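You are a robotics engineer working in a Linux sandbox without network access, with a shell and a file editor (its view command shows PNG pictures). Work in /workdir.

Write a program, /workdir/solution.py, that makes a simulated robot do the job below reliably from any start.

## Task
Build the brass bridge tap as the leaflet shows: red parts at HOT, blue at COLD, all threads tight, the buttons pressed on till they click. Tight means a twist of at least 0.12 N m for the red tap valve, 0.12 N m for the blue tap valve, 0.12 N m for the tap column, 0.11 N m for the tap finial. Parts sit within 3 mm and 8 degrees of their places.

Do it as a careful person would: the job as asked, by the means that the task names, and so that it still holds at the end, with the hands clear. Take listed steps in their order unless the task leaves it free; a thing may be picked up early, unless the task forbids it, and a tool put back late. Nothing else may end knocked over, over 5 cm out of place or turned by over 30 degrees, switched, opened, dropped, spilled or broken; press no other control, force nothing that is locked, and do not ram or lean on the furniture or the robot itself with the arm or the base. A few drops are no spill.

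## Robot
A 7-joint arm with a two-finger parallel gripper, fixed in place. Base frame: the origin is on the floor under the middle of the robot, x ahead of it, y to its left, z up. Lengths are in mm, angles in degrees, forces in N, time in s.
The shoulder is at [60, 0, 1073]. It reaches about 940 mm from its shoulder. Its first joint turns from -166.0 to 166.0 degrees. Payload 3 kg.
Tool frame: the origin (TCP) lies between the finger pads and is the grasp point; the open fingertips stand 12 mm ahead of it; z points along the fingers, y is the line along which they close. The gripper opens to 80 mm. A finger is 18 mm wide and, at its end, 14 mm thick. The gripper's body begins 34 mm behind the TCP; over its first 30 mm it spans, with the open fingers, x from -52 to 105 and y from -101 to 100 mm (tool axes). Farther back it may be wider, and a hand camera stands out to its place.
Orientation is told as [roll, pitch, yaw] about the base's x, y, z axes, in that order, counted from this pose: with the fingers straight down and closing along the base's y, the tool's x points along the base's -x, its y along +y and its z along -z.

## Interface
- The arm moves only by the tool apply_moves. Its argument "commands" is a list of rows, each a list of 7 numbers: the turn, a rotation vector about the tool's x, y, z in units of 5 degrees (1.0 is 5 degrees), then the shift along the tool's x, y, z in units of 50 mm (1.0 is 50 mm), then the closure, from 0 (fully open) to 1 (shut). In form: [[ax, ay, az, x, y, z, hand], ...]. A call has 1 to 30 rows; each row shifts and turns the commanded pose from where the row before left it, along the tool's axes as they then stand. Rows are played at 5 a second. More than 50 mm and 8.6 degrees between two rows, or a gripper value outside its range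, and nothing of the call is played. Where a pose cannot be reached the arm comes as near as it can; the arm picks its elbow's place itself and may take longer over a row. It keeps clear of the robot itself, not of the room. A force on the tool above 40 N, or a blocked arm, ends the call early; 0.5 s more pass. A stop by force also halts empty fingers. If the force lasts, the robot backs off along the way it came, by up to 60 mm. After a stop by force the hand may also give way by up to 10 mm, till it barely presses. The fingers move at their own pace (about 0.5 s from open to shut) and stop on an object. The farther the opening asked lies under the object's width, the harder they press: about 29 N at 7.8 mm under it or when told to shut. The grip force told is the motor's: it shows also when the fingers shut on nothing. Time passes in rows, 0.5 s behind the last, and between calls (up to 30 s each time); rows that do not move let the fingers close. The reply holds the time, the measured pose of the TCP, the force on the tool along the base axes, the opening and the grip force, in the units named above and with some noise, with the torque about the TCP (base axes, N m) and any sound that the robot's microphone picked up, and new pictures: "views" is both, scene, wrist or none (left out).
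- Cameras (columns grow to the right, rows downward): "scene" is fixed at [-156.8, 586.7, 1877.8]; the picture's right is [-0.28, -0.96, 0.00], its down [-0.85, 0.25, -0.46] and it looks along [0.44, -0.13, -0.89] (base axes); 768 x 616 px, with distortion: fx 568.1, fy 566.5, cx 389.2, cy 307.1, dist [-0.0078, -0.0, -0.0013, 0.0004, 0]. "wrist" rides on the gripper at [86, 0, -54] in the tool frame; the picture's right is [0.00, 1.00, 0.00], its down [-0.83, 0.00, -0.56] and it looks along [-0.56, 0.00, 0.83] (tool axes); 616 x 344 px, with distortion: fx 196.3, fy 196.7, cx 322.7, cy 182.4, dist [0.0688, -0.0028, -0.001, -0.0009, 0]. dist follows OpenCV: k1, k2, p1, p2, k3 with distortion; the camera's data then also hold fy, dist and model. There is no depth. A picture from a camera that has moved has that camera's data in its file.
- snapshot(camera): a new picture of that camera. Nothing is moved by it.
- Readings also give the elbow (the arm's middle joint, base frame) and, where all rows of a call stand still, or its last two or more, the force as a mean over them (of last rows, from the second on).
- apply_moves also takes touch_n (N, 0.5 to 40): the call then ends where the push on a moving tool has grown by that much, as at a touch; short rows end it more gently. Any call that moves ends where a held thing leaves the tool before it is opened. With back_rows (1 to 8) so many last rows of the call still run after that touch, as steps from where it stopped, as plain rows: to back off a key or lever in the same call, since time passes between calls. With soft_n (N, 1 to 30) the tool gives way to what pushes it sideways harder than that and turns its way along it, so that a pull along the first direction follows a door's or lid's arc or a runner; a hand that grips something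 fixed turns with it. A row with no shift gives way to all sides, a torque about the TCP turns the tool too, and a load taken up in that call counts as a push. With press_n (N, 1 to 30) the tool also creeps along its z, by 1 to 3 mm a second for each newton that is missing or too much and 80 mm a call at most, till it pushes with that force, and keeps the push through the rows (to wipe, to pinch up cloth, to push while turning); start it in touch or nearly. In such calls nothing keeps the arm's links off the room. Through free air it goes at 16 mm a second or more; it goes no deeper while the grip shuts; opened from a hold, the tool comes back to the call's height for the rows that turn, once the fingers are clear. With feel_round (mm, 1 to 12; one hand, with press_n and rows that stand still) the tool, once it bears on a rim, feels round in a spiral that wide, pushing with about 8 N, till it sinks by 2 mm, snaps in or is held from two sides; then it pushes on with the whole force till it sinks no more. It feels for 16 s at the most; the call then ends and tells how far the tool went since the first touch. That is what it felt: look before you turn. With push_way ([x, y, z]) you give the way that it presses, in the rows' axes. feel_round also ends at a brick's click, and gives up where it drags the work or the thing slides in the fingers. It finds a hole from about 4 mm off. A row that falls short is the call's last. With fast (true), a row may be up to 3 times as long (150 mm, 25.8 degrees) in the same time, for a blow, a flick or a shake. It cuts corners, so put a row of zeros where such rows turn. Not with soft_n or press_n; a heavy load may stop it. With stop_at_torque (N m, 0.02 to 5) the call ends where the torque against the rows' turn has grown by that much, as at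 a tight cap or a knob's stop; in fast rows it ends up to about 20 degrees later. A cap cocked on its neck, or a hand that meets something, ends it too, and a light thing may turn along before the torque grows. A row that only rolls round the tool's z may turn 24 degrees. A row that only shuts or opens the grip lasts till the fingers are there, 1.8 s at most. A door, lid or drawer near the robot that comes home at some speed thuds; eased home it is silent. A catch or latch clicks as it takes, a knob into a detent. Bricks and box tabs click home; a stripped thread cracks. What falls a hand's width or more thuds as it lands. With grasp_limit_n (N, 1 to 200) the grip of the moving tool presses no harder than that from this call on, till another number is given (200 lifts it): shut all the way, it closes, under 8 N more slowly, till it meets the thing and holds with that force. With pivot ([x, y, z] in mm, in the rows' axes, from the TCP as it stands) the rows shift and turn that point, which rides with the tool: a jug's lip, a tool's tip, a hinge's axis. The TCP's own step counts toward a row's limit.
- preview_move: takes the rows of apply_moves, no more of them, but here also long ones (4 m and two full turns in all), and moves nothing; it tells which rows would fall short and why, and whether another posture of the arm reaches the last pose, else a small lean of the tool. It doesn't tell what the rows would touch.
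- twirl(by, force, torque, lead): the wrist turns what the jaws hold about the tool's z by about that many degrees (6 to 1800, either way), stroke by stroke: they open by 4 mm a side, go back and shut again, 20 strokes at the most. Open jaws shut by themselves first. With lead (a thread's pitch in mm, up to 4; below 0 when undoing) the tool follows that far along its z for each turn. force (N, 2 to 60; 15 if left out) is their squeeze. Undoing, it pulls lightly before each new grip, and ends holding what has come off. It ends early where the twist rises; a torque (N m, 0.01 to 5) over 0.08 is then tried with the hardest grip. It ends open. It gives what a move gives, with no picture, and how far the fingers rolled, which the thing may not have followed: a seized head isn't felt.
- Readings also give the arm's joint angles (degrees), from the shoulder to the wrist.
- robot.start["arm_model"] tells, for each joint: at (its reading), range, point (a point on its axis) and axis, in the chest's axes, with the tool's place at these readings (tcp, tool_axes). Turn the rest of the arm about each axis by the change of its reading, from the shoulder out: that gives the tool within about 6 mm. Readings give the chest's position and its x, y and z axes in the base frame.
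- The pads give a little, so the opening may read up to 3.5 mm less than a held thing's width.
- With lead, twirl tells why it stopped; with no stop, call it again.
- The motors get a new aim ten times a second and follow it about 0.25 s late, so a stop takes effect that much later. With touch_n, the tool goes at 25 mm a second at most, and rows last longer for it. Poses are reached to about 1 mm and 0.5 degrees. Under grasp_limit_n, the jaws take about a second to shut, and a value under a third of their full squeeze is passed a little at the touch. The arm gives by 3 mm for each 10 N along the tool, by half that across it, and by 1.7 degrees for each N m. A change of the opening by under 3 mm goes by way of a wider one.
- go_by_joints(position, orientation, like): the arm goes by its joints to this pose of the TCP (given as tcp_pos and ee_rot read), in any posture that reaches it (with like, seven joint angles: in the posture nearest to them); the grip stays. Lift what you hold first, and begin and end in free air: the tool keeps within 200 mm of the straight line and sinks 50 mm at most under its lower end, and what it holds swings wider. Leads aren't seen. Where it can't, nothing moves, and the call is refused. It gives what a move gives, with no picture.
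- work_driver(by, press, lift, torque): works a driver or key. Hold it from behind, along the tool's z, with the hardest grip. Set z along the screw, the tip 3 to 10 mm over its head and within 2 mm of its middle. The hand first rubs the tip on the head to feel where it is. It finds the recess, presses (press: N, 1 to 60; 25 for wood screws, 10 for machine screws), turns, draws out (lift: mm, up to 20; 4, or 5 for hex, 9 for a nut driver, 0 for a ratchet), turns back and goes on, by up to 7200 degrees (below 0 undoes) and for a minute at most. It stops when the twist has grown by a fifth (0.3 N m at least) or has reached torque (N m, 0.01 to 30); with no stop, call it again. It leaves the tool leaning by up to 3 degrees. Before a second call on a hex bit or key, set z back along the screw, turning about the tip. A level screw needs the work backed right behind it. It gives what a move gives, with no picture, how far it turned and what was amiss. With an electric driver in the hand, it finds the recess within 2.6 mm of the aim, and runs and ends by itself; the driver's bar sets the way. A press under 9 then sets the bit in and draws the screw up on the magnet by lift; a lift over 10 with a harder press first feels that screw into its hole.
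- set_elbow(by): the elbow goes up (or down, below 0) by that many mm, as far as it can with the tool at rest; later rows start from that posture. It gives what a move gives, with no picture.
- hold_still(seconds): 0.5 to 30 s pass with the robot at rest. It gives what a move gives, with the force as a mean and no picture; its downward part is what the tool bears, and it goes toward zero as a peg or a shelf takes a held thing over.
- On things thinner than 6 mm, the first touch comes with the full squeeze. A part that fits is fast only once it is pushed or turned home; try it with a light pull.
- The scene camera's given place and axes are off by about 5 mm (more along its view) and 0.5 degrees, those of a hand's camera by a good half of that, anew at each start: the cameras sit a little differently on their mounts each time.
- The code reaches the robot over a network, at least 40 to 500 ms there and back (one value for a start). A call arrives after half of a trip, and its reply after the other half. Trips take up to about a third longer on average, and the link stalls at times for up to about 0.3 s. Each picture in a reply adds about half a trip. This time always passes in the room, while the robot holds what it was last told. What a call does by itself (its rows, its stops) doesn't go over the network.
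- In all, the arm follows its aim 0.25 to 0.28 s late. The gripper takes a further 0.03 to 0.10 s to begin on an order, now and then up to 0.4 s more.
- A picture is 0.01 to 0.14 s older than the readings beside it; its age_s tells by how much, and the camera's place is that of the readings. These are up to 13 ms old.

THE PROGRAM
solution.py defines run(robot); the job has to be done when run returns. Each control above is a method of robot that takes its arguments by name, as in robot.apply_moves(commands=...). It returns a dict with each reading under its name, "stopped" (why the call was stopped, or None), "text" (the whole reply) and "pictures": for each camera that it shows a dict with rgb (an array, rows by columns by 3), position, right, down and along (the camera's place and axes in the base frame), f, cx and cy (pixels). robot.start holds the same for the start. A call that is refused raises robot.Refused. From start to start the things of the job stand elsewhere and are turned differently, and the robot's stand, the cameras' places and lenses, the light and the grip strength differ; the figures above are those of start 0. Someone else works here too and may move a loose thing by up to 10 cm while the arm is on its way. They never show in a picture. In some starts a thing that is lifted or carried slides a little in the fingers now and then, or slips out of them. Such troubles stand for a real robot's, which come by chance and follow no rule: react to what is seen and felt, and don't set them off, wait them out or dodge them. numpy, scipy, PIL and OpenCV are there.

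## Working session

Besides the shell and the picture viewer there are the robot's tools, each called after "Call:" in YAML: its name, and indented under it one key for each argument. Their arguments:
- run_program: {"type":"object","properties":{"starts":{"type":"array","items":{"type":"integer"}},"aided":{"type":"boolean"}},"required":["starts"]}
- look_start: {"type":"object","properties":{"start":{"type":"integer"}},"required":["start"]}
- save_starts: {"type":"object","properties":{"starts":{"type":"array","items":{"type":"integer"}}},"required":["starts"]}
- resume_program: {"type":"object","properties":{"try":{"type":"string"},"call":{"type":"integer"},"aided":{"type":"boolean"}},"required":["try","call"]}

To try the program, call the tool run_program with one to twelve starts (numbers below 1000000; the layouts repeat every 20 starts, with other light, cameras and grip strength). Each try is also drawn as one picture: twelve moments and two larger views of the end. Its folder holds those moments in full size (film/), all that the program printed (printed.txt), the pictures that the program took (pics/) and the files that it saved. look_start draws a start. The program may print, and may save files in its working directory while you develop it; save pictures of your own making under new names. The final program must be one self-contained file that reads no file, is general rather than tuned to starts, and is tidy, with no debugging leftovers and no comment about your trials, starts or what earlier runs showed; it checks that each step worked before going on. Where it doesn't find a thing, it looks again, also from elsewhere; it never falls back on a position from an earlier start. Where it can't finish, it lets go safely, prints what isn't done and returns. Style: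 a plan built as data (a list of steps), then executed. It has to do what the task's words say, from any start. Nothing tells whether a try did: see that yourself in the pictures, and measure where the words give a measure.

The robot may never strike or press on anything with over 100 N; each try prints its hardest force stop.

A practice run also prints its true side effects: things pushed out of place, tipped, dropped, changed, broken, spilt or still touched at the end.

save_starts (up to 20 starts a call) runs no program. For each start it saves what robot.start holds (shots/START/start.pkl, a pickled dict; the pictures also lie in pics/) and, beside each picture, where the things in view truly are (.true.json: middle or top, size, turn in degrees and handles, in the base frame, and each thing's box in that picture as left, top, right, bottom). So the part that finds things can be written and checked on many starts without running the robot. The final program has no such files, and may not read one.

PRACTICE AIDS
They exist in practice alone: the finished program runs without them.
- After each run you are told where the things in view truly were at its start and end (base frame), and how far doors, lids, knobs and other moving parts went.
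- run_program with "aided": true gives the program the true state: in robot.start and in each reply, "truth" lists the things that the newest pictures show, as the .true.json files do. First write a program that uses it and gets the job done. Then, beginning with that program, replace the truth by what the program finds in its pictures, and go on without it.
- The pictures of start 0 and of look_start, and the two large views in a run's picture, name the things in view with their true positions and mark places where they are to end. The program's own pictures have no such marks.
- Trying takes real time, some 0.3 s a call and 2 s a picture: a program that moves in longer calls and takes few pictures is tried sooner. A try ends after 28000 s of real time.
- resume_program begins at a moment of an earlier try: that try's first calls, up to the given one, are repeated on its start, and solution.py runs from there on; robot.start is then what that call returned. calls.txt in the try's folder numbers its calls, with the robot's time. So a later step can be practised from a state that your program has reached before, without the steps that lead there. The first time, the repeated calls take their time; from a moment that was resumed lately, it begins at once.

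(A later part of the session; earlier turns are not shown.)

```bash
cd /workdir; cat src/i_hand* src/j_survey*
```

```text
# ---------------------------------------------------------------- looking, picking and putting down

TABLE_REACH = 650.0
SWEEP_HEIGHT = 360.0
FREE_AIR = 340.0
# Arcs to look from: radius, the wrist's twist, its outward tip, and bearings from the tap's.
SWEEP = [(470, 0, -18, (-50, -25, 0, 25, 50)), (660, 175, 25, (-39, -13, 13, 39))]
WIDER_SWEEP = [(600, 175, 30, (-52, -26, 0, 26, 52)), (430, 0, -35, (-62, -37, -12, 12, 37, 62))]


class Hand:
    """Looks, picks up and puts down, keeping the world up to date as it does."""

    def __init__(self, arm, world):
        self.arm, self.world = arm, world
        self.planner = Planner(arm.kinematics, world)
        self.held = None
        self.held_width = 0.0
        self.lost_at = None
        self.checked = []

    def go_over(self, goal, rest=0, width=None):
        """Goes to a pose over everything in the way, feeling its way down; tells whether it was in reach.

        The fingers go to a new width only once they are up.
        """
        arm = self.arm
        width = arm.width if width is None else width
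        route = self.planner.route(arm.pose, goal, sorted((arm.opening, width)), self.held)
        rises, sinks = route[0].p[2] > arm.pose.p[2] + 10, route[-1].p[2] > goal.p[2] + 12
        arrived = not rises or arm.go(route[0], pace=25)
        if arrived:
            arm.width = width
            arrived = (arm.go(*route[1:-1], route[-1] if sinks else goal, rest=0 if sinks else rest)
                       and (not sinks or arm.go(goal, pace=10, rest=rest, touch_n=6)))
        self.check(not arm.stopped)
        return arrived

    def unwind(self):
        """Goes up into free air, and there takes up the elbow-up posture anew."""
        arm, kinematics = self.arm, self.arm.kinematics
        middle = vec(*kinematics.shoulder[:2], self.world.floor + FREE_AIR)
        near, central = (middle + 460 * level(kinematics.bearing(pose.p)) for pose in (arm.pose, self.world.body.pose))
        self.go_over(Pose(near, arm.pose.R))
        if arm.pose.p[2] > middle[2] - 25:
            arm.go_by_joints(Pose(central, kinematics.facing(central, 45)))
            self.check(not arm.stopped)

    def travel(self, goal, rest=0, width=None, within=0.0):
        """Goes to a pose, or to within some mm of it; if the arm falls short, again from a fresh posture."""
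        for retry in (False, True):
            if retry:
                self.unwind()
            if self.go_over(goal, rest, width) or np.linalg.norm(self.arm.pose.p - goal.p) < within:
                return
        self.planner.barred.append(goal)
        self.check(False)

    def check(self, arrived=True):
        if self.held and ("left the tool" in self.arm.stopped or self.arm.opening < self.held_width - 6):
            name, self.held, self.lost_at = self.held.kind.name, None, self.arm.pose.p
            raise Setback(f"the {name} slipped out of the fingers")
        if not arrived:
            raise Setback(f"a move ended early: {self.arm.stopped or 'out of reach'}")

    def look_from(self, pose, within=15.0):
        if pose is None:
            raise Setback("there is no pose to look from")
        if self.arm.wound_up and not self.held:
            self.unwind()
        self.travel(pose, rest=1, width=None if self.held else OPEN_WIDE, within=within)
        return self.arm.look()

    def look_round(self, place, distance, near=None, before=()):
        """Two views of a place from sides that no view before had, the second one handy for a pose."""
        tools = [view.tool for view in before]
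        first = self.planner.vantage(place, distance, near or self.arm.pose, tools)
        second = first and self.planner.vantage(place, distance, first, [*tools, first])
        if near and second:
            first, second = second, first
        return [self.look_from(first), self.look_from(second)]

    def sweep(self, arcs=SWEEP):
        """Pictures from high over the table, along arcs round the robot's stand."""
        kinematics, views = self.arm.kinematics, []
        middle = vec(*kinematics.shoulder[:2], self.world.floor + SWEEP_HEIGHT)
        for radius, twist, outward, bearings in arcs:
            eyes = [middle + radius * level(kinematics.bearing(self.world.body.pose.p) + b) for b in bearings]
            axes = [kinematics.facing(eye, twist, outward) for eye in eyes]
            poses = [Pose(eye - R @ CAMERA_PLACE, R) for eye, R in zip(eyes, axes)]
            to_first, to_last = self.planner.efforts(self.arm.pose, [poses[0], poses[-1]])
            views += [self.look_from(pose, within=np.inf) for pose in poses[::1 if to_first < to_last else -1]]
        return views

    def find_tap(self):
        """Finds the tap again after it has been moved."""
        world = self.world
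        for distance in (260, 340):
            views = self.look_round(world.body.pose.at(60), distance)
            if world.track_tap(views):
                return
            before = world.body.pose
            world.move_tap(face_labels(spot_body(views, Grid(before.p, 280, 4.0), world.floor)[1], views))
            if world.track_tap(views):
                return
            world.move_tap(before)
        raise Setback("the tap body is not to be seen")

    def review(self, views, place, reach):
        """Brings the parts round a place up to date, after making sure of the tap."""
        agreement, area = self.world.tap_agreement(views)
        if area > 2000 and agreement < 0.3:
            self.find_tap()
        self.world.find_parts(views, place, reach)

    def inspect(self, thing, near=None):
        """Takes a close look at a loose part, and another if it is unclear; gives the part, or None if it is gone."""
        views = []
        for _ in range(3):
            place = thing.centre
            views += self.look_round(place, 135 + 1.3 * thing.shape.radius, near, views)
            self.review(views, place, 50 + thing.shape.radius)
            alike = [other for other in self.world.loose if other.kind is thing.kind and other.near(place, 130)]
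            if not alike:
                return self.look_about(place)
            thing = min(alike, key=lambda other: np.linalg.norm(other.centre - place))
            if np.linalg.norm(thing.centre - place) > 30:
                views = []
            elif thing.clarity > 0.26 or len(views) > 2:
                break
        return thing

    def check_oddities(self, views, place, reach):
        """While some part is missing, looks closely at what stands out in some views, new places first."""
        places = self.world.oddities(views, place, reach) if self.world.missing() else []
        for spot in sorted(places, key=lambda spot: sum(within(25, spot, self.checked)))[:5]:
            self.checked.append(spot)
            if self.world.missing():
                with suppress(Setback):
                    self.review(self.look_round(spot, 155), spot, 50)

    def scour(self, views, place, reach):
        self.review(views, place, reach)
        self.check_oddities(views, place, reach)

    def look_about(self, place):
        """Looks over the table round a place where a part was lost."""
        place, self.lost_at = vec(*place[:2], self.world.floor + 10), None
        self.scour(self.look_round(place, 270), place, 170)

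    def search(self, kind):
        """The loose parts of a kind, after a search all over the table if none is known."""
        for arcs in [SWEEP, WIDER_SWEEP] * 2 + [None]:
            found = [thing for thing in self.world.loose if thing.kind is kind]
            if found:
                return found
            if arcs:
                self.scour(self.sweep(arcs), self.world.body.pose.p, TABLE_REACH)
        raise Impasse(f"no {kind.name} is to be seen")

    def measure_held(self, view):
        """Corrects the held part's pose by a picture: it may have slid down, and a long one swung.

        The pads fix its place across them, so what the fit finds there is the camera's error.
        """
        part, hinge = Thing(self.held.kind, view.tool @ self.held.pose), view.tool.R[:, 1]
        down = unit(hinge * hinge[2] - UP)
        ways = np.array([np.r_[hinge, 0, 0, 0], np.r_[down, 0, 0, 0],
                         np.r_[np.radians(np.cross(hinge, part.centre - view.tool.at(4))), hinge],
                         np.r_[np.cross(hinge, down), 0, 0, 0]])
        ways = ways[:2 + (part.shape.radius > 28) + (part.kind is SPOUT)]
        ranges = [(-0.6, 0, 0.6), range(-5, 10), np.linspace(-12, 12, 21), range(-3, 4)]
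        steps = np.array(list(itertools.product(*ranges[:len(ways)])))
        motions, centre = steps @ ways, part.centre
        poses = [part.pose.turned(R, centre).moved(shift) for R, shift in zip(turns(motions[:, 3:]), motions[:, :3])]
        scores = edge_shares(part, view, poses) - 0.004 * np.abs(steps).sum(1)
        options = [(pose, ways.T) for pose in [part.pose, *cheapest_first(poses, -scores)[:5]]]
        things, merits = Witnesses([view], centre).rate(part.kind, options, by_colour=part.kind is not SPOUT)
        merits[0] += 0.04
        best = things[merits.argmax()]
        self.held.pose = view.tool.inverse() @ best.pose.moved(hinge * dot(hinge, centre - best.centre))

    def close_on(self, thing, grasp):
        """Comes down on a part and grips it."""
        arm, pose = self.arm, thing.pose @ grasp.tool
        way_in = unit(pose.axis - UP)
        self.travel(pose.moved(-way_in * 30), width=grasp.opening)
        self.check(arm.go(pose.moved(-way_in * 8), pace=8, touch_n=4))
        if arm.go(pose, pace=4, touch_n=4):
            arm.settle(pose, within=0.8, tries=1)
        self.check(np.linalg.norm(arm.pose.p - pose.p) < 3)
        planned = grasp.tool.inverse()
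        held = planned.moved(((arm.pose.inverse() @ thing.pose).p - planned.p) * (1, 0, 1))
        arm.grip(0)
        if not -4.5 < arm.opening - grasp.width < 3.5:
            found, self.lost_at = arm.opening, thing.centre
            arm.grip(grasp.opening)
            raise Setback(f"the fingers closed to {found:.0f} mm on the {thing.kind.name}")
        self.held, self.held_width = Thing(thing.kind, held), arm.opening

    def pick(self, thing, grasp):
        self.close_on(thing, grasp)
        self.world.loose.remove(thing)
        self.check(self.arm.go(self.arm.pose.moved(45 * UP), pace=12))

    def slide(self, thing, grasp):
        """Draws a part along the table."""
        arm = self.arm
        self.close_on(thing, grasp)
        arm.go(arm.pose.moved(grasp.slide), pace=5, touch_n=8)
        thing.pose = arm.pose @ self.held.pose
        self.let_go()

    def let_go(self, play=11.0):
        """Opens the fingers and draws them off."""
        arm = self.arm
        self.held = None
        arm.grip(min(arm.opening + play, OPEN_WIDE))
        arm.go(arm.pose.moved(unit(UP - arm.pose.axis) * 28), pace=10)

    def put_down(self, reserved, shunned=()):
        """Sets the held part on a free spot, as nearly upright as it can be."""
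        arm = self.arm
        self.measure_held(arm.look())
        pose = self.planner.putting_pose(self.held, self.held_width, arm.pose, reserved, shunned)
        if pose is None:
            raise Setback(f"there is no free spot for the {self.held.kind.name}")
        self.travel(pose.moved(18 * UP))
        arm.go(pose.moved(-1.5 * UP), pace=2.5, touch_n=2.5)
        self.check()
        self.world.loose.append(Thing(self.held.kind, arm.pose @ self.held.pose))
        self.let_go()
# ---------------------------------------------------------------- the first look round

USUAL_TABLE_HEIGHT = 900.0


def spot_tap(arm):
    """The body's rough place from the fixed camera, with the arm drawn aside if it hides it."""
    kinematics = arm.kinematics
    grid = Grid(kinematics.shoulder, 900, 5.0)
    sightings = []
    for bearing in (0, 45, -45):
        sightings.append(spot_body([arm.overview()], grid, USUAL_TABLE_HEIGHT))
        if sightings[-1][0] > 0.22:
            break
        aside = kinematics.shoulder + 330 * level(bearing) + 200 * UP
        arm.go(Pose(aside, kinematics.facing(aside, 0)))
    return Thing(BODY, max(sightings, key=lambda sighting: sighting[0])[1])


def locate_tap(world, views):
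    """The body's pose to a few mm, from the sweep's pictures."""
    body = world.body
    grid = Grid(body.pose.p, 300, 4.0)
    sightings = [spot_body(views, grid, world.floor + rise) for rise in range(-60, 61, 20)]
    pose = face_labels(max(sightings, key=lambda sighting: sighting[0])[1], views)
    body.pose = Witnesses(views, pose.at(60), most=7).climb(BODY.shape, pose, -np.inf, 1.6, 9, UPRIGHT)[1]
    fit_edges([body], views, SLIDE_AND_SPIN, (5, 4, 3, 3))


def feel_height(hand):
    """Sets the body's height by touching the middle post with the shut fingers."""
    arm, body = hand.arm, hand.world.body
    poses = [Pose(body.pose.at(RIM_HEIGHT + FINGERTIP + 28), tool_axes(body.pose.yaw + side)) for side in (-90, 90)]
    poses = cheapest_first(poses, hand.planner.efforts(arm.pose, poses))
    above = hand.planner.first_reachable(poses, lambda pose: [pose], hand.planner.relief()) or poses[0]
    hand.travel(above, width=0.0)
    if arm.go(above.moved(-45 * UP), pace=3, touch_n=3):
        raise Setback("the tap body was not under the fingers")
    arm.play([], rest=6, press_n=3)
    body.pose = Pose((*body.pose.p[:2], arm.pose.p[2] - FINGERTIP - RIM_HEIGHT), body.pose.R)
    arm.go(above, pace=15)


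def circle_tap(hand):
    """Close pictures of the body from four sides."""
    kinematics, planner = hand.arm.kinematics, hand.planner
    place, relief = hand.world.body.pose.at(RIM_HEIGHT), planner.relief()
    poses = []
    for twist in (170, 90, 0, -80):
        axes = [kinematics.facing(place, twist, outward) for outward in (0, 10, 20, 30)]
        options = [Pose(place - R @ (CAMERA_PLACE + distance * unit(vec(-0.4, 0, 0.9))), R)
                   for distance in (195, 230, 270) for R in axes]
        options = [pose for pose in planner.in_free_air(options, relief) if pose.p[2] > place[2] + 75]
        poses.append(planner.first_reachable(options, lambda pose: [pose], relief))
    return [hand.look_from(pose, within=np.inf) for pose in poses if pose]


def calibrate(world, camera, far_views, near_views):
    """Fits the body and the camera's mount together; tells how well they then match the pictures."""
    fit_edges([world.body], far_views, SLIDE_AND_SPIN, (5, 4, 3, 3))
    fit_edges([world.body], far_views, SLIDE_AND_SPIN, (4, 3, 3), camera=camera)
    reaches = [6, 5, 4, 4] + [3] * 6 + [2] * 6 + [1.5] * 4
    return fit_edges([world.body], far_views + near_views, SLIDE_AND_SPIN, reaches, camera=camera)


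def survey(arm):
    """Finds the tap, trues up the hand camera on it and maps the table; gives the hand for that world."""
    arm.camera = Camera()
    world = World(spot_tap(arm))
    hand = Hand(arm, world)
    arm.go(arm.pose.moved(max(world.floor + 285 - arm.pose.p[2], 0) * UP))
    views = hand.sweep()
    arm.camera.wood = wood_colour(views)
    locate_tap(world, views)
    world.find_scenery(views, arm.kinematics.shoulder)
    close_views = circle_tap(hand)
    fit_edges([world.body], close_views, SLIDE_AND_SPIN, (6, 4, 3))
    feel_height(hand)
    for view in views:
        view.forget()
    world.usual_match = calibrate(world, arm.camera, views, close_views)
    if world.usual_match < 0.2:
        raise Setback("the pictures of the tap body do not agree")
    views += close_views
    world.find_scenery(views, arm.kinematics.shoulder)
    world.find_parts(views, world.body.pose.p, TABLE_REACH)
    world.find_peg(views)
    world.find_bare_spots(views)
    hand.check_oddities(views, world.body.pose.p, TABLE_REACH)
    return hand


def first_look(arm):
    """Surveys the table, again if that goes wrong; gives the hand for the job, or None."""
    for _ in range(3):
        try:
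            return survey(arm)
        except Setback as setback:
            print(f"first look: {setback}")
            arm.go(arm.pose.moved(max(USUAL_TABLE_HEIGHT + 300 - arm.pose.p[2], 0) * UP), pace=20)
    return None
```

```bash
cd /workdir; cat src/k_job*
```

```text
# ---------------------------------------------------------------- the job

TWISTS = (0.2, 0.2, 0.2, 0.2, 0.17, 0.15, 0.15)
LEAST_TWIST = 0.145
STROKE = 140
DRAG = 24.0
HOT, MIDDLE, COLD = -POST_SPACING, 0.0, POST_SPACING


@dataclass(eq=False)
class Step:
    """A part and its post, with the heights of its foot over the table.

    The part first meets the tap at entry and stays on by itself below safe. The hand takes it down
    to release, and it ends at home. It is screwed in if it has a lead. If its turn matters, it has a
    yaw, and a play by which it may miss that.
    """
    kind: Kind
    post: float
    entry: float
    safe: float
    release: float
    home: float
    lead: float = 0.0
    yaw: float = None
    play: float = 5.0
    clicks: bool = False

    def __str__(self):
        place = {HOT: "HOT", MIDDLE: "the middle post", COLD: "COLD"}[self.post]
        return f"{self.kind.name} at {place}"

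    @property
    def falls(self):
        """Whether the part goes the last of its way by its weight."""
        return self.release > self.home and not self.lead

    def pose(self, body, height, spin=0.0):
        return body.pose @ Pose((self.post, 0, height), rot_z((self.yaw or 0) + spin))


# The finial drags the spout clockwise as it gets tight, and comes loose if the spout is turned back.
# So the spout is first set ahead by DRAG, and comes up again at the end to be turned the rest of the way.
SPOUT_STEP = Step(SPOUT, MIDDLE, entry=210, safe=170, release=154, home=154, yaw=-90, play=1.5)
PLAN = [
    Step(SEAT, HOT, entry=90, safe=88, release=86, home=68),
    Step(SEAT, COLD, entry=90, safe=88, release=86, home=68),
    Step(RED_VALVE, HOT, entry=90, safe=89.3, release=88, home=82.3, lead=2.0),
    Step(BLUE_VALVE, COLD, entry=90, safe=89.3, release=88, home=82.3, lead=2.0),
    Step(COVER, HOT, entry=140, safe=110, release=90, home=90),
    Step(COVER, COLD, entry=140, safe=110, release=90, home=90),
    Step(HANDLE, HOT, entry=140, safe=128, release=117, home=117, yaw=0),
    Step(HANDLE, COLD, entry=140, safe=128, release=117, home=117, yaw=0),
    Step(RED_BUTTON, HOT, entry=140, safe=136.5, release=133, home=133, clicks=True),
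    Step(BLUE_BUTTON, COLD, entry=140, safe=136.5, release=133, home=133, clicks=True),
    Step(COLUMN, MIDDLE, entry=90, safe=89.3, release=88, home=82.3, lead=2.0),
    Step(SEAL, MIDDLE, entry=210, safe=203, release=168, home=145.3),
    SPOUT_STEP,
    Step(SEAL, MIDDLE, entry=210, safe=203, release=190.4, home=190.4),
    Step(FINIAL, MIDDLE, entry=210, safe=209.3, release=208, home=200, lead=1.25),
    SPOUT_STEP,
]


class Builder:
    """Carries out the steps of a plan one by one."""

    def __init__(self, hand, plan):
        self.hand, self.arm, self.world, self.planner = hand, hand.arm, hand.world, hand.planner
        self.plan = plan
        self.placed = {}
        self.begun, self.fast, self.done = set(), set(), set()
        self.shifts = Counter()

    def build(self):
        for step in self.plan:
            self.carry_out(step)
        for _ in range(4):
            disturbed = self.disturbed()
            if not disturbed:
                return
            for step in disturbed:
                with suppress(Impasse):
                    self.carry_out(step)

    def carry_out(self, step):
        """Works at a step till a look at its post shows that it is done."""
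        for _ in range(10):
            try:
                if self.hand.held:
                    self.hand.put_down(self.coming())
                if step in self.begun and self.examine(step):
                    return
                if self.hand.lost_at is not None:
                    self.hand.look_about(self.hand.lost_at)
                if step in self.placed:
                    self.retake(step)
                else:
                    self.make_room(step)
                    self.fetch(step)
                    self.insert(step)
                self.fasten(step)
                if self.confirm(step, [self.withdraw(step)]):
                    return
            except Setback as setback:
                print(f"{step}: {setback}")
        raise Impasse(f"the {step} does not come right")

    def over(self, step):
        """The steps whose parts go onto the same post, over a step's own."""
        return [other for other in self.plan if other.post == step.post and other.home > step.home]

    def ahead(self, step):
        """How far a part is to be set ahead of its yaw, for a nut over it that is yet to be tightened."""
        return DRAG if any(other.lead and other not in self.fast for other in self.over(step)) else 0.0

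    def spins(self, step, pose):
        """How far a part is turned about its post, and the nearest turn with which it is right."""
        spin = pose.yaw - self.world.body.pose.yaw - (step.yaw or 0)
        return spin, spin if step.yaw is None else spin - wrap(spin - self.ahead(step), step.kind.period)

    # Getting hold of a part

    def coming(self, until=None):
        """The parts that the plan will add before a step, or in all, in their places."""
        steps = self.plan[:self.plan.index(until)] if until else self.plan
        return [Thing(step.kind, step.pose(self.world.body, step.home)) for step in steps if step not in self.placed]

    def in_the_way(self, thing, step):
        """Whether the hand would hit a loose part while it works at a post."""
        palm = step.pose(self.world.body, step.home).to_world(step.kind.held_at) + 28 * UP
        offsets = thing.surface - palm
        near = np.linalg.norm(offsets[:, :2], axis=1) < HAND_REACH + 10
        return thing.kind is not step.kind and np.any(near & (offsets[:, 2] > 0))

    def gets_shut_in(self, thing):
        """Whether the growing tap would keep the hand from a loose part."""
        coming = self.coming([step for step in self.plan if step.kind is thing.kind][-1])
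        if not coming or not thing.near(self.world.body.centre, 250):
            return False
        grasp = self.planner.fitting_grasp(thing, self.arm.pose, self.planner.relief(self.world.loose, coming))
        return not grasp

    def make_room(self, step):
        for _ in range(6):
            awkward = [thing for thing in self.world.loose if self.shifts[thing.kind] < 3 * thing.kind.count
                       and (self.in_the_way(thing, step) or self.gets_shut_in(thing))]
            if not awkward:
                return
            self.shifts[awkward[0].kind] += 1
            thing = self.hand.inspect(awkward[0])
            if thing:
                self.shift(thing)

    def fitting_grasp(self, thing):
        return self.planner.fitting_grasp(thing, self.arm.pose, self.planner.relief([thing]), either_way=False)

    def fetch(self, step):
        """Takes a part in the grasp for fitting it, first setting it down better if need be."""
        for _ in range(6):
            options = [(thing, self.fitting_grasp(thing)) for thing in self.hand.search(step.kind)]
            costs = [(grasp.cost if grasp else 20) - 20 * thing.clarity for thing, grasp in options]
            thing, grasp = cheapest_first(options, costs)[0]
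            thing = self.hand.inspect(thing, grasp and thing.pose @ grasp.tool)
            if thing:
                grasp = self.fitting_grasp(thing)
                if grasp:
                    return self.hand.pick(thing, grasp)
                self.shift(thing)
        raise Setback(f"the {step.kind.name} cannot be got hold of")

    def shift(self, thing, blocked=()):
        """Sets an inspected part down on a free spot, or else a neighbour that keeps the hand from it."""
        hand, planner = self.hand, self.planner

        def grasp_without(neighbours):
            return planner.moving_grasp(thing, self.arm.pose, planner.relief([thing, *neighbours]))
        grasp = grasp_without([])
        if grasp and grasp.slide is not None:
            return hand.slide(thing, grasp)
        if grasp:
            hand.pick(thing, grasp)
            return hand.put_down(self.coming(), blocked)
        blockers = [other for other in self.world.loose if other is not thing and other not in blocked
                    and other.near(thing.centre, HAND_REACH + 2 * thing.shape.radius)]
        if len(blocked) > 1 or not grasp_without(blockers):
            raise Setback(f"there is no way to grasp the {thing.kind.name}")
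        for other in sorted(blockers, key=lambda other: -np.linalg.norm(other.centre - thing.centre)):
            if grasp_without([rest for rest in blockers if rest is not other]):
                blockers.remove(other)
        blocker = hand.inspect(blockers[0])
        if blocker:
            self.shift(blocker, [*blocked, thing])

    # Bringing it onto its post

    def tool_for(self, step, height, spin):
        return step.pose(self.world.body, height, spin) @ self.hand.held.pose.inverse()

    def foot_height(self):
        return (self.arm.pose @ self.hand.held.pose).p[2] - self.world.floor

    def choose_spin(self, step):
        """The held part's turn on its post that suits the arm, keeps the hand clear and is right if it can be."""
        planner, relief = self.planner, self.planner.relief()
        spins = np.arange(0, 360, 15) + self.ahead(step)
        spins = spins[relief.clearance([self.tool_for(step, step.release, spin) for spin in spins], HAND_POINTS, 5) > 0]
        costs = planner.efforts(self.arm.pose, [self.tool_for(step, step.entry, spin) for spin in spins])
        if step.yaw is not None:
            costs += np.abs(wrap(spins - self.ahead(step), step.kind.period))

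        def poses(spin):
            stroke = [self.tool_for(step, step.release, spin - angle) for angle in range(0, STROKE + 1, 35)]
            return [self.tool_for(step, step.entry + 22, spin), *stroke[:None if step.lead else 1]]
        spin = planner.first_reachable(cheapest_first(spins, costs), poses, relief)
        if spin is None:
            raise Setback("the arm cannot bring it to its post like this")
        return spin

    def aim(self, step):
        """Holds the part just over its post, by a fresh look at both; gives its spin."""
        hand, arm = self.hand, self.arm
        tap_found = False
        for _ in range(4):
            spin = self.choose_spin(step)
            hover = self.tool_for(step, step.entry + 22, spin)
            hand.travel(hover, rest=1)
            view = arm.look()
            hand.measure_held(view)
            if not self.world.track_tap([view], [Thing(step.kind, arm.pose @ hand.held.pose)]) and not tap_found:
                hand.find_tap()
                tap_found = True
                continue
            better = self.tool_for(step, step.entry + 22, spin)
            if np.linalg.norm(better.p - hover.p) < 6 and better.angle_to(hover) < 6:
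                over = self.tool_for(step, step.entry + 4, spin)
                hand.check(arm.go(over, pace=6, touch_n=4))
                arm.settle(over)
                return spin
        raise Setback("it cannot be lined up with its post")

    def lower(self, step, spin, feel=True):
        """Takes the held part down its post; tells whether it may then be let go."""
        hand, arm = self.hand, self.arm
        unhindered = arm.go(self.tool_for(step, step.release - (1 if step.falls else 5), spin), pace=2.5, touch_n=5)
        hand.check()
        if unhindered:
            return step.falls
        if self.foot_height() > step.release + 1.3 and (feel or self.foot_height() < step.entry - 4):
            arm.play([], rest=10, press_n=5, feel_round=3, push_way=(-arm.pose.R[2]).round(3).tolist())
            hand.check()
            if step.lead and "it sank" in arm.stopped:
                return self.foot_height() < step.entry + 1
        return self.foot_height() < step.safe

    def insert(self, step):
        self.begun.add(step)
        self.arm.heard.clear()
        for attempt in range(3):
            spin = self.aim(step)
            if self.lower(step, spin, feel=attempt > 0):
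                return self.note(step, step.pose(self.world.body, step.home, spin))
            self.hand.check(self.arm.go(self.arm.pose.moved((step.entry + 8 - self.foot_height()) * UP), pace=4))
        raise Setback("it does not go onto its post")

    def retake(self, step):
        """Grips a part that sits wrong on its post, and turns and pushes it home."""
        hand, arm, part = self.hand, self.arm, self.placed[step]
        spin, right = self.spins(step, part.pose)
        if right > spin + 2.5:
            self.fast -= {other for other in self.over(step) if other.lead}
            spin, right = self.spins(step, part.pose)
        relief = self.planner.relief([part, *map(self.placed.get, self.over(step))])
        for share in (1, 0.5, 0.25):
            spins = np.linspace(spin, spin + share * (right - spin), int(abs(right - spin) / 5) + 2)
            places = [step.pose(self.world.body, step.release, angle) for angle in spins]
            grasp = self.planner.fitting_grasp(part, arm.pose, relief, places=places)
            if grasp:
                break
        else:
            raise Setback("it cannot be gripped on its post")
        hand.close_on(part, grasp)
        try:
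            if step.lead and step in self.fast:
                self.fast.remove(step)
                arm.call("twirl", by=-720, force=30, torque=2 * max(TWISTS), lead=-step.lead)
                raise Setback("it was tight before it was home")
            arm.go(*[self.tool_for(step, self.foot_height(), angle) for angle in spins], pace=3, touch_n=7)
            arm.heard.clear()
            self.lower(step, spins[-1])
        except Setback:
            hand.let_go()
            raise

    # Making it fast

    def fasten(self, step):
        """Screws the held part in or presses it on, if it needs that, and opens the fingers."""
        arm = self.arm
        self.hand.held = None
        if step.lead:
            return self.tighten(step)
        for force in (8, 18) if step.clicks else ():
            if "snap" not in arm.heard:
                arm.play([], rest=12, press_n=force)
        if "snap" in arm.heard:
            self.fast.add(step)
        arm.grip(arm.opening + 9)

    def tighten(self, step):
        """Screws a part home, with all the twist that the pads can give it before they slip."""
        arm = self.arm
        for twist in TWISTS:
            arm.call("twirl", by=1800, force=round(400 / step.kind.grips[0].width), torque=twist, lead=step.lead)
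            arm.width = arm.opening
            slipped_at = re.search(r"at about (\d+\.\d+)", arm.stopped)
            if "rose to the torque" in arm.stopped or slipped_at and float(slipped_at[1]) > LEAST_TWIST:
                return self.fast.add(step)
        raise Setback("it does not get tight")

    def withdraw(self, step):
        """Draws the fingers off a part, rises from its post and takes a look."""
        free = self.arm.pose.moved(-28 * self.arm.pose.axis)
        rise = max(step.entry + 50 - (free.p[2] - self.world.floor), 2)
        self.hand.check(self.arm.go(free, free.moved(rise * UP), pace=14, rest=1))
        return self.arm.look()

    # Checking

    def note(self, step, pose):
        """Keeps in mind where a step's part sits on the tap, or with no pose that it is not there."""
        if step in self.placed:
            self.world.tap.remove(self.placed.pop(step))
        if pose is not None:
            self.placed[step] = Thing(step.kind, pose)
            self.world.tap.append(self.placed[step])

    def gauge(self, step, views):
        """The pose in which the views show a step's part on its post, or None."""
        world, kind = self.world, step.kind
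        others = [thing for thing in world.tap if thing is not self.placed.get(step)]
        spins = [0] if step.yaw is None else range(0, kind.period, 6)
        poses = [step.pose(world.body, height, spin) for height in np.arange(step.home, step.entry + 3, 3.5)
                 for spin in spins]
        world.explain(views, [])
        score, pose = find_on_post(kind, poses, views, others, step.yaw is not None)
        stands_out = kind in (SPOUT, SEAT, SEAL, *BUTTONS)
        if score > (0.6 if stands_out else 0.8) - 0.15 * (step in self.placed):
            return pose
        in_bore = kind is SEAT and shows_in_bore(poses[0].at(kind.shape.high[2]), views, world.body)
        return poses[0] if in_bore else None

    def is_right(self, step, pose):
        spin, right = self.spins(step, pose)
        turned_right = abs(spin - right) < step.play + self.ahead(step) / 4
        low_enough = pose.p[2] - self.world.floor < (step.release if step.falls else step.home) + 2.3
        fast_enough = step in self.fast or not (step.lead or step.clicks)
        return turned_right and low_enough and fast_enough and pose.tilt < 6

    def confirm(self, step, views, final=False):
        """Whether the views show a step as done. Only final ones may tell that its part is gone."""
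        pose = self.gauge(step, views) if self.world.track_tap(views) or final else None
        if pose is not None or final:
            self.note(step, pose)
        self.done.discard(step)
        if pose is not None and self.is_right(step, pose):
            self.done.add(step)
        return step in self.done

    def examine(self, step):
        """Looks closely at a post from two sides; tells whether the step is done."""
        hand, world = self.hand, self.world
        for attempt in range(2):
            place = step.pose(world.body, max(step.home, RIM_HEIGHT)).to_world(step.kind.shape.centre)
            views = hand.look_round(place, 125 + 1.2 * step.kind.shape.radius)
            if attempt or world.track_tap(views):
                break
            hand.find_tap()
        if not self.confirm(step, views, final=True) and step not in self.placed:
            self.begun.discard(step)
            self.fast.discard(step)
            hand.lost_at = place if hand.lost_at is None else hand.lost_at
        return step in self.done

    def disturbed(self):
        """Takes a last look at the parts that can turn or come off; gives the steps that need work."""
        views = self.hand.look_round(self.world.body.pose.at(160), 260)
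        return [step for step in dict.fromkeys(self.plan)
                if (step.yaw is not None or not self.over(step)) and not self.confirm(step, views)]

    def undone(self):
        return [step for step in dict.fromkeys(self.plan) if step not in self.done or self.ahead(step) and step.yaw]

    def stand_clear(self):
        """Sets down what is still held and takes the hand up out of the way."""
        hand, arm = self.hand, self.arm
        try:
            if hand.held:
                hand.put_down([])
        except Setback:
            arm.go(arm.pose.moved((self.world.floor - arm.pose.p[2]) * UP), pace=4, touch_n=3)
            hand.let_go()
        arm.go(arm.pose.moved(max(self.world.floor + FREE_AIR - arm.pose.p[2], 0) * UP), pace=20)


def run(robot):
    arm = Arm(robot)
    hand = first_look(arm)
    if hand is None:
        print("Not done: the tap body was not found, so no part is fitted.")
        return
    builder = Builder(hand, PLAN)
    try:
        builder.build()
    except (Setback, Impasse) as trouble:
        print(f"Giving up: {trouble}")
    finally:
        builder.stand_clear()
        undone = ", ".join(map(str, builder.undone()))
        print(f"Not done: {undone}" if undone else "The tap is built.")
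```

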